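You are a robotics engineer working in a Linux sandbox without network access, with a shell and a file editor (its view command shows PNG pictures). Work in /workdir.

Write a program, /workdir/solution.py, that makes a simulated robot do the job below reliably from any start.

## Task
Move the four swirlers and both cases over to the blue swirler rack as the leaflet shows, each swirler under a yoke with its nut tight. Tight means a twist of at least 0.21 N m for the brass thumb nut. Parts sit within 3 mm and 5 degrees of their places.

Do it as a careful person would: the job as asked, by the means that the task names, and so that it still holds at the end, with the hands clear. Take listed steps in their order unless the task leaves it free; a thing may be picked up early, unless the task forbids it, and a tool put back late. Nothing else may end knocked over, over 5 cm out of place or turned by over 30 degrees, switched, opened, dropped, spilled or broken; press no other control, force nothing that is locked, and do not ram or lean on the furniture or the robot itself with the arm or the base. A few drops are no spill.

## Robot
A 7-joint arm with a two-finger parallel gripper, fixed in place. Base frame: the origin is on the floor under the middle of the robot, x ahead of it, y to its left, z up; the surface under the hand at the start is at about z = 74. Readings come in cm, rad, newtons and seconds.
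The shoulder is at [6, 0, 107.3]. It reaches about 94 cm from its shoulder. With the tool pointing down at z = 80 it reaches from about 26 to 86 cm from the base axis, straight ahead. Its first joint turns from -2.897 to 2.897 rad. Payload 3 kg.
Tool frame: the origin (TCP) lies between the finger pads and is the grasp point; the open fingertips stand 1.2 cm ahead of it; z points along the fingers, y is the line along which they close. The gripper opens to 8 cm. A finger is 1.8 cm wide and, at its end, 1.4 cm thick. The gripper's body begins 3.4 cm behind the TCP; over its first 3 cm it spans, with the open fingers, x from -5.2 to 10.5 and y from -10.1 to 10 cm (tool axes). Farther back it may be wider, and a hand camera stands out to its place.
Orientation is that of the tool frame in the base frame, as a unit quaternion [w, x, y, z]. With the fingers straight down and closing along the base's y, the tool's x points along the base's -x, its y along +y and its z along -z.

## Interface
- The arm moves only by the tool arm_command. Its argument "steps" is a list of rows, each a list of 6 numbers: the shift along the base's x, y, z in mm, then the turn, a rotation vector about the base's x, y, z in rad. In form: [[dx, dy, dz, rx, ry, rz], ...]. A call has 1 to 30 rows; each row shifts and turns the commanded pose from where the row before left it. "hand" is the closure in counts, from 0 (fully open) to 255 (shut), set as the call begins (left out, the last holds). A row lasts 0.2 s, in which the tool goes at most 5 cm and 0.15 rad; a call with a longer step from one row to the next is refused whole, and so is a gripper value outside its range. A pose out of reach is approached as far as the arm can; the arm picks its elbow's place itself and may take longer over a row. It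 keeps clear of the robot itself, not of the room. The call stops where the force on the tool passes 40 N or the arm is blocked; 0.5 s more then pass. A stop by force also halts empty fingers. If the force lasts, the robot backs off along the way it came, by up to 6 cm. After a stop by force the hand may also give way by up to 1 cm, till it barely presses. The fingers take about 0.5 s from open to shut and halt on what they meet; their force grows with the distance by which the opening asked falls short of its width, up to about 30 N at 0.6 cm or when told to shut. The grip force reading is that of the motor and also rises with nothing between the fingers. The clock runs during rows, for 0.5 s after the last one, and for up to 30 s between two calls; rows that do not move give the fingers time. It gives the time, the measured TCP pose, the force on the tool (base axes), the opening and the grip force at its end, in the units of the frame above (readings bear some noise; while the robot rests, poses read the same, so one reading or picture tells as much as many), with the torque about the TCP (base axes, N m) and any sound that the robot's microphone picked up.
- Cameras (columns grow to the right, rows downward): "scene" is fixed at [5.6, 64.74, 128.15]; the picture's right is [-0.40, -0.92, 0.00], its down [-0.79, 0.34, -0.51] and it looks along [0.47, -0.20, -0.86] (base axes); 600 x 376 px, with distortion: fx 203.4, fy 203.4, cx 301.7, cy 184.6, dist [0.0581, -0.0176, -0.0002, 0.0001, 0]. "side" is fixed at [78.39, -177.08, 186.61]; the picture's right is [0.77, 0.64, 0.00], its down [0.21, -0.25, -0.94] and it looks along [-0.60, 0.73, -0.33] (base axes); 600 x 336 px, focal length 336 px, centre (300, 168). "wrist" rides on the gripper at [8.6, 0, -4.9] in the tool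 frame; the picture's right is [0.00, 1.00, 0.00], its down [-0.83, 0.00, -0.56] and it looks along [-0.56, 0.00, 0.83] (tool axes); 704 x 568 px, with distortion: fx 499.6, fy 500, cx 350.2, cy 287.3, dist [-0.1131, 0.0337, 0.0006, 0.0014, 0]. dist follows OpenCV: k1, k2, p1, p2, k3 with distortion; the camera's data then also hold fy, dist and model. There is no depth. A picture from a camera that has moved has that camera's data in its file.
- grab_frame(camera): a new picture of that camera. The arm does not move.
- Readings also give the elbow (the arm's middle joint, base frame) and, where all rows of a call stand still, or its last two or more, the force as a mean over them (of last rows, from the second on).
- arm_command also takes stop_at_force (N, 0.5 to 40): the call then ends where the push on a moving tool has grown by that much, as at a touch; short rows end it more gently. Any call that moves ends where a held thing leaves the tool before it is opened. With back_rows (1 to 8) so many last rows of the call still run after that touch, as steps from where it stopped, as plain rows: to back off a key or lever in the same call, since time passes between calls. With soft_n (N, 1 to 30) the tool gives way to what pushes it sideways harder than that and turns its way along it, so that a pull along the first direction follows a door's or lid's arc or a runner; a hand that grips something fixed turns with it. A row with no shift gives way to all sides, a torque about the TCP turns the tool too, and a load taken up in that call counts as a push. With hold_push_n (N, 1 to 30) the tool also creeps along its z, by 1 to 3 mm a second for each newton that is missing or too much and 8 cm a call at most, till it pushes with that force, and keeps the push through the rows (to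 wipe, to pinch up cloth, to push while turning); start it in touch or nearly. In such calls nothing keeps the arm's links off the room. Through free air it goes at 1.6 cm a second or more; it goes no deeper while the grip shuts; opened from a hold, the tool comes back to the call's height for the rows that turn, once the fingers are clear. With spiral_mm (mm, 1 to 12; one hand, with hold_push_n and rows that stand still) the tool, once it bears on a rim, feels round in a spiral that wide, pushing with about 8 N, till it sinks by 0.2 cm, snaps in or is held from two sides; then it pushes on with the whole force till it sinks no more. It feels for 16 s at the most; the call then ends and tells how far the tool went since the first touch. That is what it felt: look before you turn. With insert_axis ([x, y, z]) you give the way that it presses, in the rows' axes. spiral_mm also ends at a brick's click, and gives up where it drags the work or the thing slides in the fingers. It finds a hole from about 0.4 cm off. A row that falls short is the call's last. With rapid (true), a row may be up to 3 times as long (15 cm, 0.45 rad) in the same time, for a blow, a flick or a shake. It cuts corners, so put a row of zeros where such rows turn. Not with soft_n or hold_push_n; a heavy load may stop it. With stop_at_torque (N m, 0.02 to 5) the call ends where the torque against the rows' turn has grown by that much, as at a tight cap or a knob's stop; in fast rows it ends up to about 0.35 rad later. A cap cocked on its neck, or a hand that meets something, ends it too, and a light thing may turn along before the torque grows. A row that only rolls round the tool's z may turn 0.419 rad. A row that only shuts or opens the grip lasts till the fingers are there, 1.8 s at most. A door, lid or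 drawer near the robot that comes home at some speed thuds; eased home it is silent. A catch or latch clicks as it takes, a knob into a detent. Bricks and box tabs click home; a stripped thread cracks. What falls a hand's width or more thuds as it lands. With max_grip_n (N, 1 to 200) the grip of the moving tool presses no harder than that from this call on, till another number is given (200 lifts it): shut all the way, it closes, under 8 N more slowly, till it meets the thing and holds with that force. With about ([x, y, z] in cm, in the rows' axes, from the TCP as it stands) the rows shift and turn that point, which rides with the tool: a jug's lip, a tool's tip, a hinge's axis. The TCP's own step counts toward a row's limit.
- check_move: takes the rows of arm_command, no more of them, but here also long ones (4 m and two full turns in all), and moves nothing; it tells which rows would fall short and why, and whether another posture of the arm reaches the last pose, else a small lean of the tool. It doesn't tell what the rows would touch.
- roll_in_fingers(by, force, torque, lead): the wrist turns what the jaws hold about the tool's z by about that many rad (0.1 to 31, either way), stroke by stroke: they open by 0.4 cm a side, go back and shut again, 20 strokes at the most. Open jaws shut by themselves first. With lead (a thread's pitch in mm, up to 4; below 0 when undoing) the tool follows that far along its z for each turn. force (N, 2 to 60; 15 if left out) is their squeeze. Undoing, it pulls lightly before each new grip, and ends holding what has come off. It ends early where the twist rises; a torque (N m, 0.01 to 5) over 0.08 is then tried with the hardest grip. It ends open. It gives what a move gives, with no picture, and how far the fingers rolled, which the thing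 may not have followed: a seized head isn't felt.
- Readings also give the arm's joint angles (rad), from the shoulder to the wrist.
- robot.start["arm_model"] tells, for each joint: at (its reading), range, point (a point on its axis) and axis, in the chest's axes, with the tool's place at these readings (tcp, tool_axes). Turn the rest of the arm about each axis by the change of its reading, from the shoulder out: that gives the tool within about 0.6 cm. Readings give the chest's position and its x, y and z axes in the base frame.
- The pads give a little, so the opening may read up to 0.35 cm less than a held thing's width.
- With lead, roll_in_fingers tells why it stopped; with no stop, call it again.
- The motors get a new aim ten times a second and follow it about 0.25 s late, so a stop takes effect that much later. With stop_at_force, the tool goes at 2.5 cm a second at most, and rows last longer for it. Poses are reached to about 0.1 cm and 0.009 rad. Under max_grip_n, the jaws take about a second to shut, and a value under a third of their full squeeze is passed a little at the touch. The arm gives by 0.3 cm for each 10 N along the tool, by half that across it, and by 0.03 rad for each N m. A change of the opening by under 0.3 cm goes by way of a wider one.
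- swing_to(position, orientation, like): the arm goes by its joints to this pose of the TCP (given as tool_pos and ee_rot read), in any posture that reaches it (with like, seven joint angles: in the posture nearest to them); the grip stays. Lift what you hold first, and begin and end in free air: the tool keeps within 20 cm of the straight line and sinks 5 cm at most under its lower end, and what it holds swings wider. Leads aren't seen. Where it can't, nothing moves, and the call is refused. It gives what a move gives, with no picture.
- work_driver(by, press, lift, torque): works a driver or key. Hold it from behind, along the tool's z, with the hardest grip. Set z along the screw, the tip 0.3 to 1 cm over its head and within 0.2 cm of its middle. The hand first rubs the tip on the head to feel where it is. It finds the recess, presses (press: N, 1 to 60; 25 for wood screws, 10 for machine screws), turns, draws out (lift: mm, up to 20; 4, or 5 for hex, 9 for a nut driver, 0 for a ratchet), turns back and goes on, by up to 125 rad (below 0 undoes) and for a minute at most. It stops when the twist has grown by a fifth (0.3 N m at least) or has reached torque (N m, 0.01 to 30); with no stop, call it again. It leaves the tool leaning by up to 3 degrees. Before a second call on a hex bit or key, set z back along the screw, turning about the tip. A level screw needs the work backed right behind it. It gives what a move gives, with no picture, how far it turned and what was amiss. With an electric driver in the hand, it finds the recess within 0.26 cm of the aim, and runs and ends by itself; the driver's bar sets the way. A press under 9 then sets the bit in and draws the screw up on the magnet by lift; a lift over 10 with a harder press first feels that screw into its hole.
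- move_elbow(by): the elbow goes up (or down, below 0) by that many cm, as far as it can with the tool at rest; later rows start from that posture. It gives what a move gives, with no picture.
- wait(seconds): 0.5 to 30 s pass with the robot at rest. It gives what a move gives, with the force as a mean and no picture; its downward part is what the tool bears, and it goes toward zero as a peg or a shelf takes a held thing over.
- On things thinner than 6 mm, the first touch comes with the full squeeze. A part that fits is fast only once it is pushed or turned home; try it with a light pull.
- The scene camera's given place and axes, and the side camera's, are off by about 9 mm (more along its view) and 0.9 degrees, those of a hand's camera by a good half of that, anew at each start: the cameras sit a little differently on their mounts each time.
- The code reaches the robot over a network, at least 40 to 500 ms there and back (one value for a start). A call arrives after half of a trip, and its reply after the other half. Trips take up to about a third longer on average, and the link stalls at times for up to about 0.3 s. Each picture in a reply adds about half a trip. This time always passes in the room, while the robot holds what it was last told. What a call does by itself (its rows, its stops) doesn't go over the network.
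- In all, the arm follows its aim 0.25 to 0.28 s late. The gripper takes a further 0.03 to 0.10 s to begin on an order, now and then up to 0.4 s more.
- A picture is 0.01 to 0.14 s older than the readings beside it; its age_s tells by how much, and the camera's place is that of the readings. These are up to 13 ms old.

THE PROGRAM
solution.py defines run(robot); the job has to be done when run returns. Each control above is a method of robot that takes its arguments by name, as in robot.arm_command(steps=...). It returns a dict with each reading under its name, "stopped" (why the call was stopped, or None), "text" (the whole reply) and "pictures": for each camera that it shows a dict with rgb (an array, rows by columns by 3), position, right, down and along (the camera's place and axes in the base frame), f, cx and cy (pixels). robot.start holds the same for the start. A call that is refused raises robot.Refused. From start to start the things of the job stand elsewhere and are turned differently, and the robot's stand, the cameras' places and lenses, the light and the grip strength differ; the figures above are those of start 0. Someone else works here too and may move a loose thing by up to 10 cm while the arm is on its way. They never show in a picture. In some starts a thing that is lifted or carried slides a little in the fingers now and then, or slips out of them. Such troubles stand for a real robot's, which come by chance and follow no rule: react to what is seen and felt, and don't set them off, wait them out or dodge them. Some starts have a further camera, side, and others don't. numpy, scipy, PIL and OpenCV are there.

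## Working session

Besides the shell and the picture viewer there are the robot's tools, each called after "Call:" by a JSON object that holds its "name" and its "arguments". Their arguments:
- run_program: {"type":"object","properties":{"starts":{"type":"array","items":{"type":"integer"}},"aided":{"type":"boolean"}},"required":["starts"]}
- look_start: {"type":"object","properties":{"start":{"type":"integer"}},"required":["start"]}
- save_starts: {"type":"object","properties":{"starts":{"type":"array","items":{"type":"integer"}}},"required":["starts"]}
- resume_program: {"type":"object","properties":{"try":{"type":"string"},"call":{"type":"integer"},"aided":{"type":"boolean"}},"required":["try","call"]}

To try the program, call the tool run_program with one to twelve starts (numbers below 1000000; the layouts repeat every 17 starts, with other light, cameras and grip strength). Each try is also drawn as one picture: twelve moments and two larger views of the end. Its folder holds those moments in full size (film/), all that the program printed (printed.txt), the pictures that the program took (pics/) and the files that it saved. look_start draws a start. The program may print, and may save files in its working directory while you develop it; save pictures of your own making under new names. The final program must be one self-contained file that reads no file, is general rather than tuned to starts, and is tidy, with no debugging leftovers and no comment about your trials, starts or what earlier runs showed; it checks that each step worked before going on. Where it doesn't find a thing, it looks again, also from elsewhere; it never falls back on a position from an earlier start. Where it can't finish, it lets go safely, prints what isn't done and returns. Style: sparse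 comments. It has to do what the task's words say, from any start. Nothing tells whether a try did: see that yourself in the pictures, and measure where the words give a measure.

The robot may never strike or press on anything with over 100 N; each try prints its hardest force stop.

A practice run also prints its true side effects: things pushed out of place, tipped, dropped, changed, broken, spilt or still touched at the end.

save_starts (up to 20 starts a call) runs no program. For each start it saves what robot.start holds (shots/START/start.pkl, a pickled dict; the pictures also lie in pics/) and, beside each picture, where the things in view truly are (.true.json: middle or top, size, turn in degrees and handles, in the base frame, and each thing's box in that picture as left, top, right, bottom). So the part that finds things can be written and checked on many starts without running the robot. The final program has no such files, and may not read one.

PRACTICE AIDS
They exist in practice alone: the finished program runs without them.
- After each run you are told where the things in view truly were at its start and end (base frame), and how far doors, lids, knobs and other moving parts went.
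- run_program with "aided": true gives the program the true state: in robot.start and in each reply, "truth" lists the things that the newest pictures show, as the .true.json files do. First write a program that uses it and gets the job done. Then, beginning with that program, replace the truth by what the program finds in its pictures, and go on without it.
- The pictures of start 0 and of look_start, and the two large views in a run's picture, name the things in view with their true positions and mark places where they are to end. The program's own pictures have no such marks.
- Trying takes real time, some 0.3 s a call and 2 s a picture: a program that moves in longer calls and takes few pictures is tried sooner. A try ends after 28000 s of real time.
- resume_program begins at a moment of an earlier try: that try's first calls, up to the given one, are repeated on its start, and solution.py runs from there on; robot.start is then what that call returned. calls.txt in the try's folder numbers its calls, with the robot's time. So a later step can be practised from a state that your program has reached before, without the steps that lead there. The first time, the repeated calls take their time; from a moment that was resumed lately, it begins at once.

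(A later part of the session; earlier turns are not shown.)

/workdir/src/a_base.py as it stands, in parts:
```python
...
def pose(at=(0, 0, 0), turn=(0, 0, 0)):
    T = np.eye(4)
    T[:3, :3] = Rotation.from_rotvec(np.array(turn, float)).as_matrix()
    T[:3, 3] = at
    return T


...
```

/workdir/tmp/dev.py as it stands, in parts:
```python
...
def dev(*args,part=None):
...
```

Call:
{"name": "run_program", "arguments": {"starts": [16,1,11,2], "aided": true}}

```text
start 16: the program ran to its end; ended at 859 s after 486 calls; force stops 0; side effects: none; picture: runs/014_start16/film.png
truly, at the start (base frame, cm): small swirler middle [41.7, 36.4, 77.1], turned -114.0 degrees; neck yoke middle [74.4, 48.2, 74.5], turned 147.0 degrees; small swirler middle [47.1, 44.5, 77.1], turned -137.0 degrees; neck yoke middle [42.1, 15.8, 74.5], turned -2.0 degrees; small swirler middle [55.1, 38.2, 77.1], turned -81.0 degrees; neck yoke middle [41.6, 1.8, 74.5], turned 2.0 degrees; small swirler middle [38.1, 45.8, 77.1], turned 107.0 degrees; neck yoke middle [41.1, -16.0, 74.5], turned -2.0 degrees; pin case middle [51.4, -28.2, 75.9], turned 157.0 degrees; target case middle [60.0, -25.4, 75.9], turned -76.0 degrees; brass thumb nut middle [53.2, -17.6, 74.8], turned 71.0 degrees; brass thumb nut middle [63.8, -16.7, 74.8], turned -8.0 degrees; brass thumb nut middle [71.6, -21.2, 74.8], turned 156.0 degrees; brass thumb nut middle [35.5, -5.0, 74.8], turned 84.0 degrees; blue swirler rack middle [54.8, 9.8, 77.4], turned -90.0 degrees; leaflet middle [74.7, 9.8, 91.3], turned -90.0 degrees
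truly, at the end (base frame, cm): small swirler middle [54.8, -0.4, 78.6], turned -158.0 degrees; neck yoke middle [54.7, 6.4, 79.0], turned 91.0 degrees; small swirler middle [54.8, 13.2, 78.6], turned -160.0 degrees; neck yoke middle [54.7, 13.2, 79.0], turned -90.0 degrees; small swirler middle [54.8, 20.0, 78.6], turned -102.0 degrees; neck yoke middle [54.7, 19.8, 81.5], turned -84.0 degrees; small swirler middle [54.8, 6.4, 78.6], turned 63.0 degrees; neck yoke middle [54.7, -0.4, 79.0], turned 90.0 degrees; pin case middle [51.4, -28.2, 75.9], turned 157.0 degrees; target case middle [60.0, -25.4, 75.9], turned -76.0 degrees; brass thumb nut middle [53.2, -17.6, 74.8], turned 71.0 degrees; brass thumb nut middle [63.8, -16.7, 74.8], turned -8.0 degrees; brass thumb nut middle [71.6, -21.2, 74.8], turned 156.0 degrees; brass thumb nut middle [35.5, -5.0, 74.8], turned 84.0 degrees; grey t-shirt middle [43.1, -50.7, 75.1], its own corners (two of the hem, then the upper outer ends) [[44.7, -69.5, 74.2], [69.5, -59.2, 74.2], [57.6, -36.7, 74.1], [21.5, -59.1, 74.1]], the middle of its top edge [28.4, -35.8, 74.9], 45% lying open; leaflet middle [74.7, 9.8, 91.3], turned -90.0 degrees
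d not be got hold of")
  File "solution.py", line 1272, in bring
    part, grip, end = self.choose(goals)
                      ~~~~~~~~~~~^^^^^^^
  File "solution.py", line 1247, in choose
    raise Trouble(f"no further {' or '.join(goals)} was found")
<run_path>.Trouble: no further yoke was found

start 1: the program ran to its end; ended at 1310 s after 599 calls; force stops 1, the hardest at 40 N; side effects: sr nut2 is still touched; picture: runs/014_start1/film.png
truly, at the start (base frame, cm): small swirler middle [48.4, 42.7, 77.1], turned 78.0 degrees; neck yoke middle [39.5, 32.1, 74.5], turned 155.0 degrees; small swirler middle [59.8, 36.4, 77.1], turned -132.0 degrees; neck yoke middle [43.1, 16.9, 74.5], turned 9.0 degrees; small swirler middle [71.1, 41.9, 77.1], turned -163.0 degrees; neck yoke middle [43.6, 2.0, 74.5], turned 10.0 degrees; small swirler middle [39.1, 47.0, 77.1], turned -66.0 degrees; neck yoke middle [45.8, -23.8, 74.5], turned -32.0 degrees; pin case middle [69.8, -18.6, 75.9], turned 44.0 degrees; target case middle [67.2, -29.4, 75.9], turned 136.0 degrees; brass thumb nut middle [35.8, 5.4, 74.8], turned -110.0 degrees; brass thumb nut middle [57.7, -17.0, 74.8], turned 151.0 degrees; brass thumb nut middle [39.8, -9.2, 74.8], turned -82.0 degrees; brass thumb nut middle [36.2, -20.3, 74.8], turned -136.0 degrees; blue swirler rack middle [54.8, 9.8, 77.4], turned -90.0 degrees; leaflet middle [74.7, 9.8, 91.3], turned -90.0 degrees
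truly, at the end (base frame, cm): small swirler middle [54.9, 6.5, 78.6], turned 39.0 degrees; neck yoke middle [52.1, 6.0, 79.0], turned 61.0 degrees; small swirler middle [54.8, 13.2, 78.6], turned -129.0 degrees; neck yoke middle [54.8, 6.8, 81.5], turned 92.0 degrees; neck yoke middle [43.6, 2.0, 74.5], turned 10.0 degrees; small swirler middle [54.8, -0.4, 78.6], turned -110.0 degrees; neck yoke middle [54.9, -0.4, 79.0], turned -90.0 degrees; pin case middle [69.8, -18.6, 75.9], turned 44.0 degrees; target case middle [67.2, -29.4, 75.9], turned 136.0 degrees; brass thumb nut middle [57.7, -17.0, 74.8], turned 151.0 degrees; brass thumb nut middle [39.9, -9.0, 74.8], turned -80.0 degrees; brass thumb nut middle [36.2, -20.3, 74.8], turned -136.0 degrees; blue swirler rack middle [54.8, 9.8, 77.4], turned -90.0 degrees; leaflet middle [74.7, 9.8, 91.3], turned -90.0 degrees; grey t-shirt middle [43.1, -50.7, 75.1], its own corners (two of the hem, then the upper outer ends) [[44.7, -69.5, 74.2], [69.5, -59.1, 74.2], [57.6, -36.7, 74.1], [21.6, -59.1, 74.1]], the middle of its top edge [28.4, -35.8, 74.9], 45% lying open
solution.py:511: RuntimeWarning: Mean of empty slice.
  costs = np.where(shot.free[v, u], np.minimum(gaps, 1), 0.7).mean(0)
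  ret = um.true_divide(
raise trouble or Trouble("a part could not be got hold of")
  File "solution.py", line 1277, in bring
    self.take(part, grip)
    ~~~~~~~~~^^^^^^^^^^^^
  File "solution.py", line 1159, in take
    raise Trouble(f"the fingers missed the {part.kind}")
<run_path>.Trouble: the fingers missed the yoke

start 11: the program ran to its end; ended at 971 s after 465 calls; force stops 1, the hardest at 40 N; side effects: none; picture: runs/014_start11/film.png
truly, at the start (base frame, cm): small swirler middle [4.7, 57.2, 77.1], turned -147.0 degrees; neck yoke middle [-6.7, 58.8, 74.5], turned 40.0 degrees; small swirler middle [-5.8, 71.0, 77.1], turned -95.0 degrees; neck yoke middle [12.4, 45.0, 74.5], turned -163.0 degrees; small swirler middle [9.9, 79.7, 77.1], turned 126.0 degrees; neck yoke middle [23.2, 35.5, 74.5], turned 44.0 degrees; small swirler middle [6.6, 66.2, 77.1], turned 28.0 degrees; neck yoke middle [35.2, 26.5, 74.5], turned 41.0 degrees; pin case middle [49.4, 21.6, 75.9], turned 93.0 degrees; target case middle [58.5, 34.4, 75.9], turned -47.0 degrees; brass thumb nut middle [34.3, 16.1, 74.8], turned 103.0 degrees; brass thumb nut middle [42.9, 29.7, 74.8], turned -145.0 degrees; brass thumb nut middle [63.2, 50.3, 74.8], turned 61.0 degrees; brass thumb nut middle [45.2, 15.5, 74.8], turned -35.0 degrees; blue swirler rack middle [28.3, 49.2, 77.4], turned -45.0 degrees; leaflet middle [42.3, 63.3, 91.3], turned -45.0 degrees
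truly, at the end (base frame, cm): small swirler middle [35.3, 42.1, 78.6], turned 168.0 degrees; neck yoke middle [25.7, 51.8, 79.0], turned -45.0 degrees; small swirler middle [25.6, 51.7, 78.6], turned -117.0 degrees; neck yoke middle [30.4, 46.9, 79.0], turned 136.0 degrees; small swirler middle [20.8, 56.5, 78.6], turned 106.0 degrees; neck yoke middle [20.8, 56.6, 79.0], turned -45.0 degrees; small swirler middle [30.5, 46.9, 78.6], turned 8.0 degrees; neck yoke middle [35.3, 42.0, 79.0], turned -45.0 degrees; pin case middle [49.4, 21.6, 75.9], turned 93.0 degrees; target case middle [58.5, 34.4, 75.9], turned -47.0 degrees; brass thumb nut middle [39.0, 45.8, 80.3], turned 112.0 degrees; brass thumb nut middle [29.3, 55.4, 80.3], turned -94.0 degrees; brass thumb nut middle [63.2, 50.3, 74.8], turned 61.0 degrees; brass thumb nut middle [34.1, 50.6, 80.3], turned -27.0 degrees; blue swirler rack middle [28.1, 49.3, 77.4], turned -45.0 degrees; leaflet middle [42.3, 63.3, 91.3], turned -45.0 degrees
oach(part, tool, 8)
    ~~~~~~~~~~~~~^^^^^^^^^^^^^^^
  File "solution.py", line 1142, in approach
    self.go(view, opening)
    ~~~~~~~^^^^^^^^^^^^^^^
  File "solution.py", line 1065, in go
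    raise Trouble("there is no clear way for the arm")
<run_path>.Trouble: there is no clear way for the arm

start 2: the program ran to its end; ended at 1031 s after 525 calls; force stops 0; side effects: none; picture: runs/014_start2/film.png
truly, at the start (base frame, cm): small swirler middle [22.7, 56.8, 77.1], turned -157.0 degrees; neck yoke middle [26.6, 31.3, 74.5], turned -151.0 degrees; small swirler middle [13.1, 63.3, 77.1], turned 77.0 degrees; neck yoke middle [32.8, 37.1, 74.5], turned -133.0 degrees; small swirler middle [33.9, 63.2, 77.1], turned 73.0 degrees; neck yoke middle [38.7, 25.7, 74.5], turned -22.0 degrees; small swirler middle [29.3, 70.2, 77.1], turned 170.0 degrees; neck yoke middle [52.7, 13.5, 74.5], turned 46.0 degrees; pin case middle [68.7, 11.1, 75.9], turned -86.0 degrees; target case middle [79.7, 30.1, 75.9], turned -108.0 degrees; brass thumb nut middle [69.4, 26.1, 74.8], turned -46.0 degrees; brass thumb nut middle [63.6, 3.6, 74.8], turned 154.0 degrees; brass thumb nut middle [45.1, 13.3, 74.8], turned 135.0 degrees; brass thumb nut middle [60.3, -2.0, 74.8], turned 1.0 degrees; blue swirler rack middle [46.0, 38.6, 77.4], turned -45.0 degrees
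truly, at the end (base frame, cm): small swirler middle [53.2, 31.4, 78.6], turned 156.0 degrees; neck yoke middle [52.6, 31.2, 81.8], turned 128.0 degrees; small swirler middle [48.3, 36.2, 78.6], turned 32.0 degrees; neck yoke middle [32.8, 37.1, 74.5], turned -133.0 degrees; small swirler middle [43.6, 41.0, 78.6], turned 73.0 degrees; neck yoke middle [18.8, 53.4, 74.5], turned -13.0 degrees; small swirler middle [38.8, 45.8, 78.6], turned 148.0 degrees; neck yoke middle [52.7, 13.5, 74.5], turned 46.0 degrees; pin case middle [68.7, 11.1, 75.9], turned -86.0 degrees; target case middle [79.7, 30.1, 75.9], turned -108.0 degrees; brass thumb nut middle [69.4, 26.1, 74.8], turned -46.0 degrees; brass thumb nut middle [63.6, 3.6, 74.8], turned 154.0 degrees; brass thumb nut middle [45.1, 13.3, 74.8], turned 135.0 degrees; brass thumb nut middle [60.3, -2.0, 74.8], turned 1.0 degrees; blue swirler rack middle [46.0, 38.6, 77.4], turned -45.0 degrees; pen pot middle [24.6, 91.1, 78.9], turned -45.0 degrees
^^^^^^^^
  File "solution.py", line 1150, in take
    self.approach(part, grip.tool, grip.opening)
    ~~~~~~~~~~~~~^^^^^^^^^^^^^^^^^^^^^^^^^^^^^^^
  File "solution.py", line 1144, in approach
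    raise Trouble(f"the {part.kind} is not where it was")
<run_path>.Trouble: the yoke is not where it was
```

```bash
cd /workdir; cut -c1-190 runs/014_start11/dev.txt | grep -v ' stroke ' | sed 's/ truetilt 0//; s/ tilt 0//' | head -130
```

```text
32s c25 p11 plan 0.02 [57.23 1.59 79.22 -0.02 -0.00 -0.00] 2.60 | swirler [-22.29 -10.96 3.08]
46s c27 p12 spot 0.88 0.06 | swirler [-22.35 -10.99 3.08] err [-0.06 0.04 0.00]
47s c29 p13 spot 0.87 0.03 | swirler [-22.37 -10.97 3.08] err [-0.06 0.07 0.00]
52s c31 p13 closed 2.53 33.30 [-0.30 0.20 -0.90]
52s c32 p14 gauge [0.96 0.95] 0.06 [-0.00 -0.01 0.01] | swirler [-22.39 -10.98 3.09] err [-0.09 0.07 0.01]
59s c35 p15 gauge [0.99 0.98] 0.06 [-0.01 -0.01 0.03] | swirler [10.13 -0.08 6.42] err [0.02 0.08 -0.06] truetilt 1
64s c37 p15 lowered 0.04 [-0.01 0.07] [-0.70 -0.80 0.30]
70s c42 p16 confirm 0.66 0.06 | swirler [10.15 0.04 4.58] err [-0.05 -0.02 0.00]
70s c43 p16 plan 0.01 [66.24 1.56 79.22 0.01 0.00 -0.00] 2.60 | swirler [-27.35 -3.29 3.08]
74s c45 p17 spot 0.00 0.00 | swirler [-27.35 -3.29 3.08] err [4.87 -1.76 0.00]
74s c45 p17 TROUBLE the swirler is not where it was
76s c47 p18 seek swirler 0
76s c48 p18 plan 0.02 [68.22 1.63 79.22 -0.06 -0.00 -0.00] 2.60 | swirler [-32.13 -5.46 3.08]
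82s c50 p19 spot 0.86 0.02 | swirler [-32.12 -5.47 3.08] err [-0.04 0.06 0.00]
84s c52 p20 spot 0.80 0.02 | swirler [-32.12 -5.46 3.08] err [-0.04 0.08 0.00]
88s c54 p20 closed 2.56 33.00 [0.20 0.60 0.10]
88s c55 p21 gauge [0.89 0.72] 0.12 [0.06 -0.26 -0.04] | swirler [-32.13 -5.46 3.09] err [-0.04 0.08 0.01]
95s c58 p22 gauge [0.97 0.98] 0.05 [-0.01 -0.03 0.06] | swirler [3.48 0.01 6.34] err [-0.03 0.08 -0.04]
100s c60 p22 lowered -0.01 [0.01 0.05] [-0.10 -0.50 0.00]
106s c65 p23 confirm 0.66 0.06 | swirler [3.35 0.02 4.58] err [-0.09 -0.01 0.00]
106s c66 p23 plan 0.02 [72.05 1.74 79.22 -0.17 -0.00 -0.00] 2.60 | swirler [-39.56 -8.69 3.08]
110s c68 p24 spot 0.85 0.02 | swirler [-39.56 -8.68 3.08] err [-0.08 0.07 0.00]
112s c70 p25 spot 0.82 0.01 | swirler [-39.55 -8.68 3.08] err [-0.08 0.07 0.00]
117s c72 p25 closed 2.60 33.00 [0.20 -0.10 0.40]
117s c73 p26 gauge [0.94 0.74] 0.08 [0.07 -0.23 -0.02] | swirler [-39.71 -8.83 3.09] err [-0.10 0.07 0.01]
123s c76 p27 gauge [0.94 0.98] 0.08 [0.00 0.01 -0.00] | swirler [-3.49 -0.06 6.54] tilt 1 err [-0.00 0.05 0.06]
128s c78 p27 lowered 0.04 [-0.06 0.04] [0.60 -0.80 0.40]
134s c83 p28 confirm 0.64 0.05 | swirler [-3.45 0.00 4.58] err [-0.05 -0.04 0.00]
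134s c84 p28 plan 0.17 [79.79 1.52 79.22 0.05 0.00 -0.10] 2.60 | swirler [-34.56 8.60 3.08]
138s c86 p29 spot 0.83 0.07 | swirler [-34.62 8.57 3.08] err [-0.13 0.05 0.00]
140s c88 p30 spot 0.80 0.03 | swirler [-34.59 8.57 3.08] err [-0.11 0.03 0.00]
144s c90 p30 closed 2.56 33.20 [0.30 -0.60 0.10]
144s c91 p31 gauge [0.95 0.95] 0.08 [-0.00 -0.00 -0.00] | swirler [-34.71 8.48 3.09] err [-0.07 0.05 0.01]
150s c94 p32 gauge [0.96 0.97] 0.03 [-0.00 -0.00 0.02] | swirler [-10.31 -0.17 6.45] err [-0.01 0.08 -0.03]
154s c96 p32 lowered 0.92 [-0.06 0.07] [2.20 0.10 -1.60]
172s c97 p32 felt -0.02 [0.07 0.02] [-2.80 6.50 5.20] None
179s c102 p33 confirm 0.65 0.05 | swirler [-10.16 -0.02 4.58] err [-0.07 -0.00 0.00]
179s c103 p33 plan 0.17 [39.37 0.74 75.42 1.55 0.00 -0.00] 3.80 | yoke [20.96 -11.21 0.50]
183s c105 p34 spot 0.87 0.06 | yoke [20.92 -11.24 0.50] err [-0.13 -0.00 0.02] dyaw 0.1
185s c107 p35 spot 0.83 0.02 | yoke [20.91 -11.22 0.50] err [-0.12 0.01 0.02] dyaw 0.1
188s c108 p35 NOTE stopped in row 6: the force on the tool passed its limit at 40 N (the readings are from after the stop); the commanded pose is now the measured one
188s c108 p35 closed 5.09 0.00 [-0.50 0.50 -0.30]
190s c110 p35 TROUBLE the fingers missed the yoke
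190s c111 p35 plan 0.17 [39.35 0.74 75.42 1.55 -0.00 -0.00] 3.80 | yoke [20.91 -11.22 0.50]
192s c113 p36 spot 0.84 0.06 | yoke [20.87 -11.26 0.50] err [-0.17 0.01 0.02] dyaw -0.0
194s c115 p37 spot 0.85 0.06 | yoke [20.91 -11.22 0.50] err [-0.12 0.01 0.02] dyaw 0.0
197s c117 p37 closed 3.71 32.90 [0.00 0.00 -0.70]
197s c118 p38 gauge [0.81 0.34] 0.16 [0.23 -0.13 -0.32] | yoke [20.89 -11.33 0.54] tilt 1 err [-0.11 0.05 0.06] dyaw 0.1
204s c121 p39 gauge [0.81 0.80] 0.04 [-0.05 -0.06 0.06] | yoke [10.22 -0.19 9.05] err [0.02 0.07 0.07] truetilt 1 dyaw 0.2
212s c123 p39 lowered 0.06 [0.03 -0.01] [0.20 1.30 1.30]
217s c128 p40 confirm 0.81 0.09 | yoke [10.27 -0.05 5.00] err [-0.06 0.02 0.02] dyaw -0.1
217s c130 p40 plan 0.32 [45.47 1.43 75.42 -0.12 0.00 -0.00] 3.80 | yoke [-8.28 -14.21 0.50]
222s c132 p41 spot 0.88 0.06 | yoke [-8.31 -14.17 0.50] err [-0.08 0.08 0.02] dyaw -0.3
224s c134 p42 spot 0.82 0.02 | yoke [-8.30 -14.15 0.50] err [-0.06 0.09 0.02] dyaw -0.2
228s c136 p42 closed 3.68 33.20 [0.50 -0.30 0.10]
228s c137 p43 gauge [0.84 0.84] 0.18 [0.01 0.00 0.00] | yoke [-8.35 -14.15 0.52] tilt 1 err [0.00 0.12 0.04] dyaw 0.2
235s c140 p44 gauge [0.73 0.75] 0.04 [-0.02 -0.01 0.00] | yoke [3.44 -0.13 9.26] err [0.08 0.01 -0.02] truetilt 1 dyaw 0.4
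243s c142 p44 lowered -0.01 [0.03 -0.02] [0.40 0.90 0.90]
251s c147 p45 confirm 0.85 0.07 | yoke [3.43 -0.06 5.00] err [-0.11 0.04 0.02] dyaw 0.2
251s c149 p45 plan 0.09 [60.20 1.78 75.42 0.49 0.00 -0.00] 3.80 | yoke [-31.54 -17.91 0.50]
257s c151 p46 spot 0.85 0.04 | yoke [-31.56 -17.92 0.50] err [-0.08 0.05 0.02] dyaw 0.4
259s c153 p47 spot 0.81 0.02 | yoke [-31.57 -17.94 0.50] err [-0.10 0.04 0.02] dyaw 0.4
262s c155 p47 closed 3.69 33.40 [-0.90 -0.10 -0.50]
262s c156 p48 gauge [0.80 0.75] 0.13 [0.01 -0.01 0.05] | yoke [-31.62 -17.96 0.54] tilt 1 err [-0.05 0.05 0.06] dyaw 0.3
269s c159 p49 gauge [0.75 0.80] 0.06 [-0.09 -0.05 0.06] | yoke [-3.33 -0.13 9.04] err [0.04 0.09 0.06] truetilt 1 dyaw -0.4
275s c161 p49 lowered 0.78 [0.06 0.07] [3.00 1.40 -0.70]
282s c162 p49 NOTE stopped in row 3: it sank and bears again, or is held from two sides; the commanded pose is now the measured one
282s c162 p49 felt 0.03 [0.07 0.14] [0.00 -1.00 0.30] stopped in row 3: it sank and bears again, or is held from two sides; the commanded pose is now the measured one
288s c167 p50 confirm 0.77 0.10 | yoke [-3.46 0.08 5.00] err [-0.09 0.02 0.02] dyaw 0.1
288s c168 p50 plan 2.48 [39.38 1.13 75.70 1.77 0.00 0.50] 3.80 | yoke [6.07 -13.31 0.50]
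294s c170 p51 spot 0.80 0.09 | yoke [6.05 -13.39 0.50] err [-0.18 -0.02 0.02] dyaw 0.5
296s c172 p52 spot 0.88 0.04 | yoke [6.05 -13.36 0.50] err [-0.16 -0.01 0.02] dyaw 0.6
300s c174 p52 closed 3.70 33.40 [0.20 0.40 0.70]
300s c175 p53 gauge [0.86 0.85] 0.09 [0.00 0.01 0.02] | yoke [6.09 -13.38 0.53] tilt 1 err [-0.05 -0.05 0.05] dyaw 0.5
308s c178 p54 gauge [0.90 0.90] 0.03 [-0.01 -0.02 0.04] | yoke [-10.28 0.06 9.08] err [-0.10 0.06 -0.00] truetilt 1 dyaw -0.2
316s c180 p54 lowered 0.01 [0.05 0.08] [-0.80 0.00 1.00]
323s c185 p55 confirm 0.82 0.08 | yoke [-10.23 0.07 5.00] err [-0.05 0.02 0.02] dyaw -0.1
323s c186 p55 plan 0.00 [32.50 0.52 75.42 0.00 -0.00 -0.00] 2.80 | nut [27.64 -19.20 0.80]
327s c188 p56 spot 0.96 0.03 | nut [27.64 -19.17 0.80] err [-0.06 0.04 0.02]
329s c190 p57 spot 0.98 0.02 | nut [27.64 -19.15 0.80] err [-0.05 0.05 0.02]
333s c192 p57 closed 2.68 32.90 [-0.90 0.30 -1.20]
333s c193 p58 gauge [0.83 0.54] 0.08 [0.95 0.50 -1.64] | nut [27.59 -19.09 0.80] tilt 1 err [0.06 0.04 0.02]
339s c196 p59 gauge [0.81 0.85] 0.02 [0.03 0.08 -0.06] | nut [10.12 5.22 8.75] tilt 1 err [-0.02 0.07 0.07] truetilt 1
344s c198 p59 lowered 0.01 [0.04 0.04] [-0.20 0.30 0.10]
349s c203 p60 confirm 0.95 0.04 | nut [10.20 5.24 7.00] err [-0.08 0.03 0.02]
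475s c272 p60 twist -0.07 -0.37 stopped in row 9: the torque grew by the amount as
478s c275 p60 plan 0.05 [42.14 0.38 75.42 0.41 -0.00 -0.00] 2.80 | nut [35.90 -11.86 0.80]
483s c277 p61 spot 0.92 0.05 | nut [35.85 -11.83 0.80] err [-0.02 0.03 0.02]
485s c279 p62 spot 0.93 0.02 | nut [35.87 -11.81 0.80] err [0.01 0.03 0.02]
488s c281 p62 closed 2.69 32.50 [-0.20 0.10 -0.80]
488s c282 p63 gauge [0.75 0.60] 0.06 [0.53 0.45 -1.33] | nut [35.84 -11.81 0.80] tilt 1 err [-0.01 0.05 0.02]
496s c285 p64 gauge [0.85 0.87] 0.01 [0.01 0.07 -0.04] | nut [3.33 5.18 8.56] err [0.02 0.06 -0.02] truetilt 1
501s c287 p64 lowered 0.04 [-0.01 0.03] [-0.20 -0.20 -0.20]
506s c292 p65 confirm 0.97 0.04 | nut [3.41 5.24 7.00] err [-0.04 0.06 0.02]
628s c361 p65 twist -0.15 -0.44 stopped in row 10: the torque grew by the amount a
631s c364 p65 plan 0.07 [47.31 0.68 75.42 -0.68 -0.00 -0.00] 2.80 | nut [24.19 -3.44 0.80]
635s c366 p66 spot 0.97 0.01 | nut [24.19 -3.43 0.80] err [-0.08 0.03 0.02]
637s c368 p67 spot 0.96 0.02 | nut [24.17 -3.42 0.80] err [-0.09 0.05 0.02]
641s c370 p67 closed 2.74 33.10 [-0.10 -0.50 -0.30]
641s c371 p68 gauge [0.82 0.55] 0.03 [0.89 -0.01 -1.41] | nut [24.13 -3.39 0.81] tilt 1 err [0.00 0.01 0.03]
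649s c374 p69 gauge [0.66 0.87] 0.34 [0.05 0.28 -0.12] | nut [-3.47 5.33 8.44] tilt 1 err [0.07 0.19 -0.04] truetilt 1
651s c376 p70 gauge [0.91 0.45] 0.01 [0.08 0.21 -0.27] | nut [-3.38 5.12 8.52] err [0.08 0.28 -0.06] truetilt 1
655s c378 p70 lowered 0.60 [-0.05 -0.07] [0.30 0.00 -0.60]
659s c379 p70 NOTE stopped in row 3: it sank and bears again, or is held from two sides; the commanded pose is now the measured one
659s c379 p70 felt -0.05 [-0.01 0.23] [-0.20 -0.10 -0.30] stopped in row 3: it sank and bears again, or is held from two sides; the commanded pose is now the measured one
664s c384 p71 confirm 0.95 0.04 | nut [-3.40 5.24 7.00] err [-0.05 0.09 0.02]
789s c453 p71 twist -0.11 -0.38 stopped in row 9: the torque grew by the amount as
792s c455 p71 plan inf None None | nut [24.17 25.49 0.80]
792s c456 p71 draw 1.21 [75.66 0.66 76.70 -0.15 0.08 -0.40] [-1.00 -6.93 0.00]
792s c456 p71 TROUBLE there is no clear way for the arm
792s c456 p71 plan inf None None | nut [24.17 25.49 0.80]
792s c457 p71 draw 1.21 [75.66 0.66 76.70 -0.15 0.08 -0.40] [-1.00 -6.93 0.00]
792s c457 p71 TROUBLE there is no clear way for the arm
792s c457 p71 plan inf None None | nut [24.17 25.49 0.80]
792s c458 p71 draw 1.21 [75.66 0.66 76.70 -0.15 0.08 -0.40] [-1.00 -6.93 0.00]
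792s c458 p71 TROUBLE there is no clear way for the arm
792s c458 p71 plan inf None None | nut [24.17 25.49 0.80]
792s c459 p71 draw 1.21 [75.66 0.66 76.70 -0.15 0.08 -0.40] [-1.00 -6.93 0.00]
792s c459 p71 TROUBLE there is no clear way for the arm
792s c459 p71 plan inf None None | nut [24.17 25.49 0.80]
792s c460 p71 draw 1.21 [75.66 0.66 76.70 -0.15 0.08 -0.40] [-1.00 -6.93 0.00]
792s c460 p71 TROUBLE there is no clear way for the arm
792s c460 p71 plan inf None None | nut [24.17 25.49 0.80]
792s c461 p71 draw 1.21 [75.66 0.66 76.70 -0.15 0.08 -0.40] [-1.00 -6.93 0.00]
792s c461 p71 TROUBLE there is no clear way for the arm
792s c461 p71 plan inf None None | nut [24.17 25.49 0.80]
792s c462 p71 draw 1.21 [75.66 0.66 76.70 -0.15 0.08 -0.40] [-1.00 -6.93 0.00]
792s c462 p71 TROUBLE there is no clear way for the arm
792s c462 p71 plan inf None None | nut [24.17 25.49 0.80]
792s c463 p71 draw 1.21 [75.66 0.66 76.70 -0.15 0.08 -0.40] [-1.00 -6.93 0.00]
```

```bash
cd /workdir; cat > tmp/v.sh <<'E'
#!/bin/bash
# view dev.txt compactly: v.sh run start [from] [to]
cut -c1-200 /workdir/runs/$1_start$2/dev.txt | grep -v ' stroke ' | sed 's/ truetilt 0//; s/ tilt 0//; s/; the commanded pose.*//; s/stopped in row/row/' | sed -n "${3:-1},${4:-400}p"
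E
chmod +x tmp/v.sh; cat > tmp/calls.py <<'E'
import sys,pickle,numpy as np
np.set_printoptions(precision=2,suppress=True,linewidth=200)
D=pickle.load(open(f'/workdir/runs/{sys.argv[1]}_start{sys.argv[2]}/dev.pkl','rb'))
for i in range(int(sys.argv[3]),int(sys.argv[4])+1):
    n,k,o=D['calls'][i-1]; k=dict(k); st=np.array(k.pop('steps',[[0]*6]))
    if n in('grab_frame','check_move'): print(i,n); continue
    print(i,len(st),st.sum(0),k,'t',o['t'],o['tool_pos'],'F',o['contact_force'],'M',o['moment'],'op',o['opening'],o['gripper_force'],(o['stopped'] or '')[8:60], o['joint angles'] if len(sys.argv)>5 else '')
E
python3 tmp/calls.py 014 11 104 117 j; grep -E ' (stroke|twist) ' runs/014_start11/dev.txt | head -34 | cut -c1-120; python3 tmp/calls.py 014 11 266 274
```

```text
104 13 [ 140.59 -300.06  -49.07    0.      0.      1.5 ] {'hand': 92} t 183.1 [35.43, 26.15, 83.21] F [-0.3, 1.1, 0.3] M [-0.04, -0.02, 0.04] op 5.09 0.1  [0.555, 0.093, 0.159, 2.742, -0.091, 0.309, -1.487]
105 grab_frame
106 4 [ -0.51   0.1  -63.98   0.     0.     0.  ] {'hand': 92} t 185.1 [35.24, 26.13, 76.79] F [-0.8, -0.5, -0.5] M [-0.03, 0.02, 0.0] op 5.09 0.1  [0.66, 0.323, 0.033, 2.702, -0.199, 0.119, -1.398]
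107 grab_frame
108 6 [  0.08   0.15 -17.01   0.     0.    -0.  ] {'stop_at_force': 6} t 187.7 [35.28, 26.15, 75.24] F [-0.5, 0.5, -0.3] M [-0.06, -0.02, 0.01] op 5.09 0.0 in row 6: the force on the tool passed its limit at  [0.677, 0.379, 0.01, 2.684, -0.213, 0.08, -1.384]
109 1 [0. 0. 0. 0. 0. 0.] {'hand': 92} t 188.6 [35.29, 26.16, 75.25] F [-1.0, 0.1, -1.3] M [0.0, 0.03, 0.0] op 5.09 0.1  [0.679, 0.379, 0.01, 2.684, -0.213, 0.08, -1.384]
110 3 [-2.06  3.46 18.82  0.01  0.01  0.  ] {} t 189.9 [35.08, 26.52, 77.13] F [0.0, 0.3, 0.4] M [0.01, -0.01, 0.01] op 5.09 0.0  [0.623, 0.312, 0.073, 2.702, -0.185, 0.127, -1.407]
111 check_move
112 4 [ 0.08  0.15 63.98  0.    0.   -0.  ] {'hand': 92} t 191.8 [35.14, 26.48, 83.53] F [-0.7, -0.6, -1.0] M [0.01, -0.05, 0.02] op 5.09 0.1  [0.529, 0.082, 0.197, 2.745, -0.054, 0.314, -1.508]
113 grab_frame
114 4 [ -0.56   0.02 -63.98   0.     0.    -0.  ] {'hand': 92} t 193.8 [35.01, 26.55, 77.12] F [-0.7, 0.8, 0.0] M [-0.04, 0.01, -0.01] op 5.09 0.1  [0.6, 0.314, 0.089, 2.702, -0.223, 0.129, -1.377]
115 grab_frame
116 6 [  0.56   0.02 -17.01   0.     0.     0.  ] {'stop_at_force': 6} t 196.1 [34.99, 26.53, 75.42] F [0.3, 0.2, -0.2] M [0.02, -0.03, -0.01] op 5.09 0.1  [0.632, 0.375, 0.054, 2.684, -0.244, 0.084, -1.36]
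117 1 [0. 0. 0. 0. 0. 0.] {'hand': 255} t 197.2 [35.04, 26.52, 75.43] F [0.0, 0.0, -0.7] M [0.0, -0.03, -0.05] op 3.71 32.9  [0.632, 0.375, 0.052, 2.683, -0.244, 0.084, -1.36]
356s c206 p60 stroke 0 2.77 0.03 [4.60 -2.90 -0.30] None
360s c208 p60 stroke 1 2.72 -0.02 [2.80 -2.50 2.30] None
363s c210 p60 stroke 2 2.75 0.01 [2.40 -2.90 1.30] None
367s c212 p60 stroke 3 2.75 -0.03 [0.70 -1.50 0.90] None
370s c214 p60 stroke 4 2.77 -0.02 [6.00 -3.20 -0.10] None
374s c216 p60 stroke 5 2.73 -0.03 [2.20 -2.20 1.10] None
378s c218 p60 stroke 6 2.74 0.02 [1.20 -2.90 1.00] None
381s c220 p60 stroke 7 2.71 0.01 [2.10 -3.90 1.10] None
385s c222 p60 stroke 8 2.69 0.02 [3.60 0.00 -0.20] None
388s c224 p60 stroke 9 2.70 0.01 [1.50 -2.20 0.70] None
392s c226 p60 stroke 10 2.70 0.02 [2.70 -3.30 -0.50] None
395s c228 p60 stroke 11 2.72 0.02 [2.10 -2.30 -0.30] None
398s c230 p60 stroke 12 2.68 0.00 [3.40 -1.80 0.80] None
402s c232 p60 stroke 13 2.71 0.01 [2.20 -2.90 -0.10] None
406s c234 p60 stroke 14 2.68 -0.02 [2.60 -3.30 1.10] None
409s c236 p60 stroke 15 2.72 0.07 [0.40 -2.10 0.70] None
413s c238 p60 stroke 16 2.71 -0.03 [1.90 -4.50 2.80] None
417s c240 p60 stroke 17 2.75 -0.03 [3.30 -0.40 0.40] None
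420s c242 p60 stroke 18 2.69 0.04 [2.20 -3.20 0.70] None
424s c244 p60 stroke 19 2.72 0.03 [-0.30 -3.30 1.30] None
427s c246 p60 stroke 20 2.69 -0.06 [3.20 -3.40 1.40] None
430s c248 p60 stroke 21 2.74 -0.01 [2.50 -3.40 1.10] None
434s c250 p60 stroke 22 2.69 -0.05 [-1.10 -2.60 -0.10] None
438s c252 p60 stroke 23 2.73 -0.01 [3.40 0.00 0.00] None
441s c254 p60 stroke 24 2.68 -0.02 [-0.20 -3.10 0.90] None
444s c256 p60 stroke 25 2.70 0.02 [1.80 -1.60 -0.60] None
448s c258 p60 stroke 26 2.74 -0.02 [1.90 -2.90 0.10] None
452s c260 p60 stroke 27 2.68 0.01 [1.00 1.20 -1.40] None
456s c262 p60 stroke 28 2.76 0.01 [-1.00 -2.70 0.10] None
460s c264 p60 stroke 29 2.68 -0.01 [4.30 -2.50 0.80] None
463s c266 p60 stroke 30 2.72 -0.03 [-1.10 -3.50 0.00] None
467s c268 p60 stroke 31 2.71 0.11 [-1.60 -1.30 1.20] stopped in row 4: the torque grew by the amount as
475s c272 p60 twist -0.07 -0.37 stopped in row 9: the torque grew by the amount as
513s c295 p65 stroke 0 2.75 0.03 [3.40 0.90 0.00] None
266 4 [ 0.   0.   0.   0.   0.  -1.2] {'hand': 255, 'stop_at_torque': 0.12} t 463.3 [39.19, 45.72, 81.06] F [-1.1, -3.5, 0.0] M [0.05, -0.06, -0.03] op 2.72 33.1  
267 4 [0.  0.  0.  0.  0.  1.2] {'hand': 140} t 465.0 [39.12, 45.84, 81.08] F [1.2, -0.9, 0.6] M [-0.01, -0.02, 0.02] op 3.64 0.0  
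268 4 [ 0.   0.   0.   0.   0.  -1.2] {'hand': 255, 'stop_at_torque': 0.12} t 466.6 [39.12, 45.74, 81.11] F [-1.6, -1.3, 1.2] M [-0.01, 0.05, 0.11] op 2.71 32.8 in row 4: the torque grew by the amount asked; the c 
269 1 [0. 0. 0. 0. 0. 0.] {'hand': 140} t 468.0 [39.16, 45.85, 81.1] F [0.0, 0.5, -0.1] M [0.03, 0.01, -0.01] op 3.62 0.0  
270 6 [-0.29 -0.29 -0.9   0.    0.    0.48] {} t 469.9 [39.21, 45.8, 81.05] F [0.7, -0.6, 0.6] M [0.0, 0.04, 0.02] op 3.62 0.0  
271 1 [0. 0. 0. 0. 0. 0.] {'hand': 255} t 471.0 [39.15, 45.83, 81.04] F [-2.2, 0.3, -0.3] M [-0.05, 0.01, -0.01] op 2.72 33.1  
272 21 [ 0.  0.  0.  0.  0. -1.] {'stop_at_torque': 0.32} t 475.4 [39.2, 45.82, 81.04] F [0.8, 1.2, 0.0] M [0.0, 0.01, -0.06] op 2.73 33.2 in row 9: the torque grew by the amount asked; the c 
273 1 [0. 0. 0. 0. 0. 0.] {'hand': 134} t 476.8 [39.2, 45.82, 81.04] F [0.2, -0.6, 1.1] M [-0.02, 0.01, 0.01] op 3.79 0.0  
274 5 [ 0.  0. 30.  0.  0.  0.] {} t 478.5 [39.27, 45.8, 84.1] F [0.3, 0.3, 0.2] M [0.02, 0.02, 0.04] op 3.79 0.0  
```

```bash
cd /workdir; tmp/v.sh 014 16 | grep -v ' spot 0.[6-9]' | sed -n '20,70p'
```

```text
134s c75 p25 lowered 0.03 [0.03 0.02] [-0.40 0.50 0.10]
139s c80 p26 confirm 0.76 0.05 | swirler [-3.36 -0.04 4.58] err [0.06 0.03 0.02]
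139s c81 p26 plan 0.01 [62.19 0.66 79.23 0.12 -0.00 -0.00] 2.60 | swirler [-28.32 0.30 3.08]
148s c87 p28 closed 2.53 38.80 [0.10 0.00 0.40]
148s c88 p29 gauge [0.89 0.86] 0.06 [-0.01 -0.01 0.05] | swirler [-28.35 0.33 3.10] err [0.03 0.01 0.03]
153s c91 p30 gauge [0.88 0.91] 0.01 [-0.01 -0.00 0.06] | swirler [-10.36 -0.16 6.49] err [0.06 -0.03 0.02]
158s c93 p30 lowered 0.04 [-0.03 0.01] [0.60 0.30 0.80]
164s c98 p31 confirm 0.68 0.04 | swirler [-10.20 -0.04 4.58] err [-0.04 0.03 0.02]
164s c100 p31 plan 0.12 [38.59 -0.43 75.43 -1.17 0.00 -0.00] 3.80 | yoke [25.82 -13.66 0.50]
175s c106 p33 closed 3.69 39.00 [-0.90 -1.10 0.60]
175s c107 p34 gauge [0.90 0.87] 0.10 [0.00 0.02 0.04] | yoke [25.85 -13.69 0.52] tilt 1 err [-0.01 -0.01 0.05] truetilt 1 dyaw 0.4
181s c110 p35 gauge [0.88 0.88] 0.04 [0.04 0.00 0.01] | yoke [10.17 -0.21 9.12] err [-0.02 0.07 0.05] truetilt 1 dyaw -0.2
189s c112 p35 lowered 0.04 [0.02 -0.01] [-1.00 0.50 0.40]
195s c117 p36 confirm 0.82 0.08 | yoke [10.21 -0.08 5.00] err [0.02 0.02 0.03] dyaw -0.2
195s c120 p36 plan 0.66 [83.64 0.61 75.69 0.37 -0.00 -0.40] 3.80 | yoke [-38.43 19.62 0.50]
211s c126 p38 closed 3.64 39.50 [0.20 0.40 -0.30]
211s c127 p39 gauge [0.87 0.88] 0.04 [0.00 0.00 -0.00] | yoke [-38.54 19.59 0.51] err [0.00 0.07 0.04] dyaw -0.3
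226s c130 p40 gauge [0.89 0.89] 0.06 [-0.02 0.01 0.01] | yoke [3.37 -0.13 9.35] err [0.08 0.08 0.08] dyaw 0.3
232s c132 p40 lowered 1.07 [-0.03 -0.01] [0.20 -0.10 -2.10]
236s c133 p40 NOTE row 3: it sank and bears again, or is held from two sides
236s c133 p40 felt 0.02 [0.01 0.02] [0.60 -0.30 0.40] row 3: it sank and bears again, or is held from two sides
241s c138 p41 confirm 0.81 0.05 | yoke [3.39 -0.05 5.00] err [0.04 0.04 0.03] dyaw -0.3
241s c140 p41 plan 1.62 [39.44 0.42 75.59 1.12 0.00 0.20] 3.80 | yoke [-6.05 -12.72 0.50]
250s c144 p43 spot 0.00 0.00 | yoke [-6.06 -12.72 0.50] err [2.69 -7.81 0.03] dyaw -0.1
250s c144 p43 TROUBLE the yoke is not where it was
253s c146 p44 seek yoke 0
253s c148 p44 plan 0.25 [41.06 0.62 75.43 1.22 -0.00 -0.00] 3.80 | yoke [-13.95 -15.34 0.50]
265s c154 p46 closed 3.62 39.00 [0.30 -0.20 -0.50]
265s c155 p47 gauge [0.80 0.80] 0.16 [-0.00 0.01 -0.01] | yoke [-14.02 -15.32 0.49] tilt 1 err [-0.01 0.14 0.02] dyaw -0.7
272s c158 p48 gauge [0.79 0.82] 0.06 [-0.03 0.02 0.02] | yoke [-3.32 0.09 9.19] err [0.09 0.06 0.02] truetilt 1 dyaw -1.3
280s c160 p48 lowered -0.01 [-0.00 0.02] [0.40 -1.00 1.40]
285s c165 p49 confirm 0.87 0.06 | yoke [-3.43 -0.05 5.00] err [0.05 0.07 0.03] dyaw 0.5
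285s c166 p49 plan 1.73 [35.97 -0.10 75.69 1.70 -0.00 -0.40] 2 | yoke [7.99 -13.18 0.50]
296s c172 p51 closed 1.92 39.30 [0.20 0.30 -0.70]
296s c173 p52 gauge [0.83 0.95] 4.20 [-0.05 -1.02 -1.85] | yoke [8.72 -13.18 -1.36] tilt 20 err [0.02 -0.67 -1.83] dyaw 0.4
306s c176 p53 gauge [0.21 0.33] 0.11 [1.28 -0.04 0.02] | yoke [-10.32 0.11 9.09] tilt 1 err [0.00 -0.03 -1.87] truetilt 20 dyaw 0.2
312s c178 p53 lowered 1.49 [-0.02 -0.02] [-0.90 0.00 1.20]
318s c179 p53 NOTE row 3: it sank and bears again, or is held from two sides
318s c179 p53 felt 0.45 [-0.41 -0.02] [-0.20 -0.70 -0.10] row 3: it sank and bears again, or is held from two sides
320s c181 p54 gauge [0.24 0.30] 0.03 [1.26 -0.05 0.01] | yoke [-10.21 0.07 9.12] err [-0.04 0.05 -1.95] truetilt 20 dyaw 0.1
326s c183 p54 lowered 1.46 [-0.10 0.00] [-0.70 -0.40 0.60]
330s c184 p54 NOTE row 3: it sank and bears again, or is held from two sides
330s c184 p54 felt 0.49 [-0.40 -0.02] [0.00 0.70 0.00] row 3: it sank and bears again, or is held from two sides
332s c186 p55 gauge [0.24 0.24] 0.02 [1.59 -0.02 0.65] | yoke [-10.21 -0.04 8.93] err [0.06 0.05 -2.13] truetilt 22 dyaw 0.2
338s c188 p55 lowered 1.49 [-0.10 -0.05] [-0.80 0.00 0.70]
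342s c189 p55 NOTE row 3: it sank and bears again, or is held from two sides
342s c189 p55 felt 0.45 [-0.40 -0.01] [-0.40 0.50 1.10] row 3: it sank and bears again, or is held from two sides
344s c191 p56 gauge [0.39 0.29] 0.02 [1.57 0.16 0.65] | yoke [-10.20 -0.01 9.25] err [0.08 0.05 -2.11] truetilt 21 dyaw 0.2
350s c193 p56 lowered 1.46 [-0.09 0.07] [0.00 -0.90 0.40]
356s c194 p56 NOTE row 3: it sank and bears again, or is held from two sides
356s c194 p56 felt 0.47 [-0.40 -0.00] [0.60 0.20 -0.10] row 3: it sank and bears again, or is held from two sides
```

```bash
cd /workdir; tmp/v.sh 014 1 | grep -v ' spot 0.[6-9]' | grep -v 'confirm 0.[6-9]' | sed -n '1,62p' | cut -c1-170
```

```text
39s c25 p11 plan 0.02 [57.50 0.96 79.24 -0.17 -0.00 -0.00] 2.60 | swirler [-37.18 -15.73 3.08]
63s c31 p13 closed 2.58 21.80 [0.20 0.80 -0.10]
63s c32 p14 gauge [0.81 0.72] 0.06 [-0.17 -0.25 -0.13] | swirler [-37.25 -15.74 3.10] tilt 1 err [-0.04 0.11 0.03]
72s c35 p15 gauge [0.88 0.92] 0.04 [-0.02 0.00 0.04] | swirler [10.37 -0.12 6.42] err [0.08 -0.00 0.05] truetilt 1
78s c37 p15 lowered 0.02 [-0.00 -0.05] [-0.10 0.90 1.20]
85s c43 p16 plan 0.01 [60.17 0.79 79.24 -0.00 0.00 -0.00] 2.60 | swirler [-32.85 -6.41 3.08]
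98s c49 p18 closed 2.54 21.70 [-1.20 1.10 -0.20]
98s c50 p19 gauge [0.84 0.72] 0.06 [-0.16 -0.22 -0.17] | swirler [-32.89 -6.43 3.09] err [-0.04 0.06 0.03]
106s c53 p20 gauge [0.87 0.90] 0.03 [-0.06 0.01 0.13] | swirler [3.31 -0.05 6.45] err [0.03 0.07 -0.01] truetilt 1
112s c55 p20 lowered -0.02 [0.00 -0.08] [0.30 -0.20 0.80]
118s c61 p21 plan 0.03 [64.99 0.60 79.24 -0.33 0.00 -0.00] 2.60 | swirler [-26.57 5.03 3.08]
131s c67 p23 closed 2.57 21.90 [-0.30 -0.60 0.30]
131s c68 p24 gauge [0.86 0.88] 0.12 [0.01 0.01 -0.03] | swirler [-26.61 5.06 3.09] err [0.02 0.09 0.02]
138s c71 p25 gauge [0.91 0.90] 0.07 [-0.02 -0.01 0.04] | swirler [-3.29 -0.13 6.66] tilt 1 err [0.02 0.08 0.09]
143s c73 p25 lowered 0.91 [-0.06 -0.05] [-0.10 0.50 -0.70]
161s c74 p25 felt -0.02 [0.07 0.01] [0.50 -0.20 5.20] None
169s c80 p26 plan 0.02 [77.38 0.57 79.24 0.21 -0.00 -0.00] 2.60 | swirler [-32.10 16.24 3.08]
183s c86 p28 closed 2.56 21.70 [-0.30 -0.80 -0.50]
183s c87 p29 gauge [0.86 0.88] 0.11 [-0.00 -0.00 -0.01] | swirler [-32.26 16.23 3.09] tilt 1 err [0.01 0.11 0.03]
192s c90 p30 gauge [0.89 0.89] 0.06 [-0.02 -0.02 0.08] | swirler [-10.21 0.01 6.21] tilt 1 err [0.05 0.07 -0.05]
198s c92 p30 lowered 0.02 [0.07 0.05] [0.90 -0.20 -0.50]
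205s c100 p31 plan 0.16 [46.36 -0.54 75.44 1.55 -0.00 -0.00] 3.80 | yoke [33.66 -8.94 0.50]
223s c106 p33 closed 3.76 22.40 [-0.40 0.30 -0.10]
223s c107 p34 gauge [0.86 0.85] 0.13 [0.01 -0.00 0.01] | yoke [33.52 -8.96 0.50] tilt 1 err [-0.02 0.07 0.04] dyaw -0.3
230s c110 p35 gauge [0.73 0.78] 0.06 [-0.09 -0.01 0.05] | yoke [10.18 -0.05 9.03] err [0.10 0.10 0.07] truetilt 1 dyaw 0.4
237s c112 p35 lowered 1.25 [0.00 0.01] [-0.10 0.40 -0.10]
241s c113 p35 NOTE row 3: it sank and bears again, or is held from two sides
241s c113 p35 felt -0.04 [0.01 0.02] [0.60 -0.70 0.30] row 3: it sank and bears again, or is held from two sides
248s c121 p36 plan 0.05 [46.40 0.76 75.44 0.37 0.00 -0.00] 3.80 | yoke [-22.21 -15.25 0.50]
265s c127 p38 closed 3.72 22.10 [0.70 0.00 0.30]
265s c128 p39 gauge [0.85 0.85] 0.07 [-0.00 0.00 -0.00] | yoke [-22.27 -15.25 0.50] err [0.02 0.05 0.04] dyaw -0.1
273s c131 p40 gauge [0.21 0.66] 3.32 [0.18 0.01 0.14] | yoke [3.44 0.37 9.14] tilt 29 err [0.54 0.05 0.28] dyaw 4.8
276s c133 p41 gauge [0.50 0.56] 0.02 [-0.05 0.00 -0.01] | yoke [3.42 -0.02 9.19] tilt 1 err [0.35 0.07 0.62] truetilt 22 dyaw 4.8
281s c135 p41 lowered 3.35 [-0.02 -0.06] [0.70 0.70 -0.40]
287s c136 p41 NOTE row 3: it sank and bears again, or is held from two sides
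287s c136 p41 felt 2.46 [0.05 -0.03] [0.60 0.10 -0.30] row 3: it sank and bears again, or is held from two sides
288s c138 p42 gauge [0.65 0.70] 0.02 [0.50 0.06 0.22] | yoke [3.47 0.01 9.10] err [0.35 0.03 0.54] truetilt 5 dyaw 6.8
293s c140 p42 lowered 3.33 [0.08 -0.07] [0.80 -0.40 1.10]
298s c141 p42 NOTE row 3: it sank and bears again, or is held from two sides
298s c141 p42 felt 2.43 [0.12 -0.03] [0.60 0.30 0.50] row 3: it sank and bears again, or is held from two sides
300s c143 p43 gauge [0.56 0.74] 0.99 [0.49 0.02 0.18] | yoke [3.35 0.60 9.34] tilt 6 err [0.93 0.06 0.78] truetilt 6 dyaw 7.7
302s c145 p44 gauge [0.70 0.81] 1.51 [1.47 -0.03 -0.02] | yoke [3.32 1.52 9.13] tilt 1 err [2.33 0.07 0.76] truetilt 11 dyaw 5.7
305s c147 p45 gauge [0.76 0.73] 0.06 [0.49 0.03 0.00] | yoke [3.39 0.09 9.18] err [2.30 0.09 0.82] truetilt 11 dyaw 5.6
310s c149 p45 lowered 3.39 [0.03 0.05] [-0.50 0.10 0.90]
328s c150 p45 felt 3.27 [-0.07 -0.28] [-0.50 1.00 3.00] None
329s c152 p46 gauge [0.45 0.27] 0.13 [0.62 -0.09 -0.16] | yoke [3.41 0.02 8.97] tilt 1 err [2.34 0.07 0.61] truetilt 22 dyaw 7.8
334s c154 p46 lowered 3.26 [-0.04 -0.13] [-0.10 0.40 1.10]
352s c155 p46 felt 3.15 [-0.24 -0.42] [-1.00 0.00 2.30] None
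353s c156 p46 TROUBLE the yoke would not go home
353s c159 p46 plan 0.03 [49.16 0.13 83.91 -0.12 -0.00 -0.00] 3.80 | yoke [3.41 0.02 8.97] tilt 1
362s c161 p47 spot 0.00 0.00 | yoke [3.38 -0.03 8.97] tilt 1 err [2.54 0.07 1.41] truetilt 22 dyaw 9.8
362s c161 p47 TROUBLE the yoke is not where it was
365s c163 p48 seek yoke 1
370s c165 p49 seek yoke 1
375s c167 p50 seek yoke 1
380s c169 p51 seek yoke 1
384s c171 p52 seek yoke 1
389s c173 p53 seek yoke 1
394s c175 p54 seek yoke 1
397s c177 p55 seek yoke 1
401s c179 p56 seek yoke 1
405s c181 p57 seek yoke 1
```

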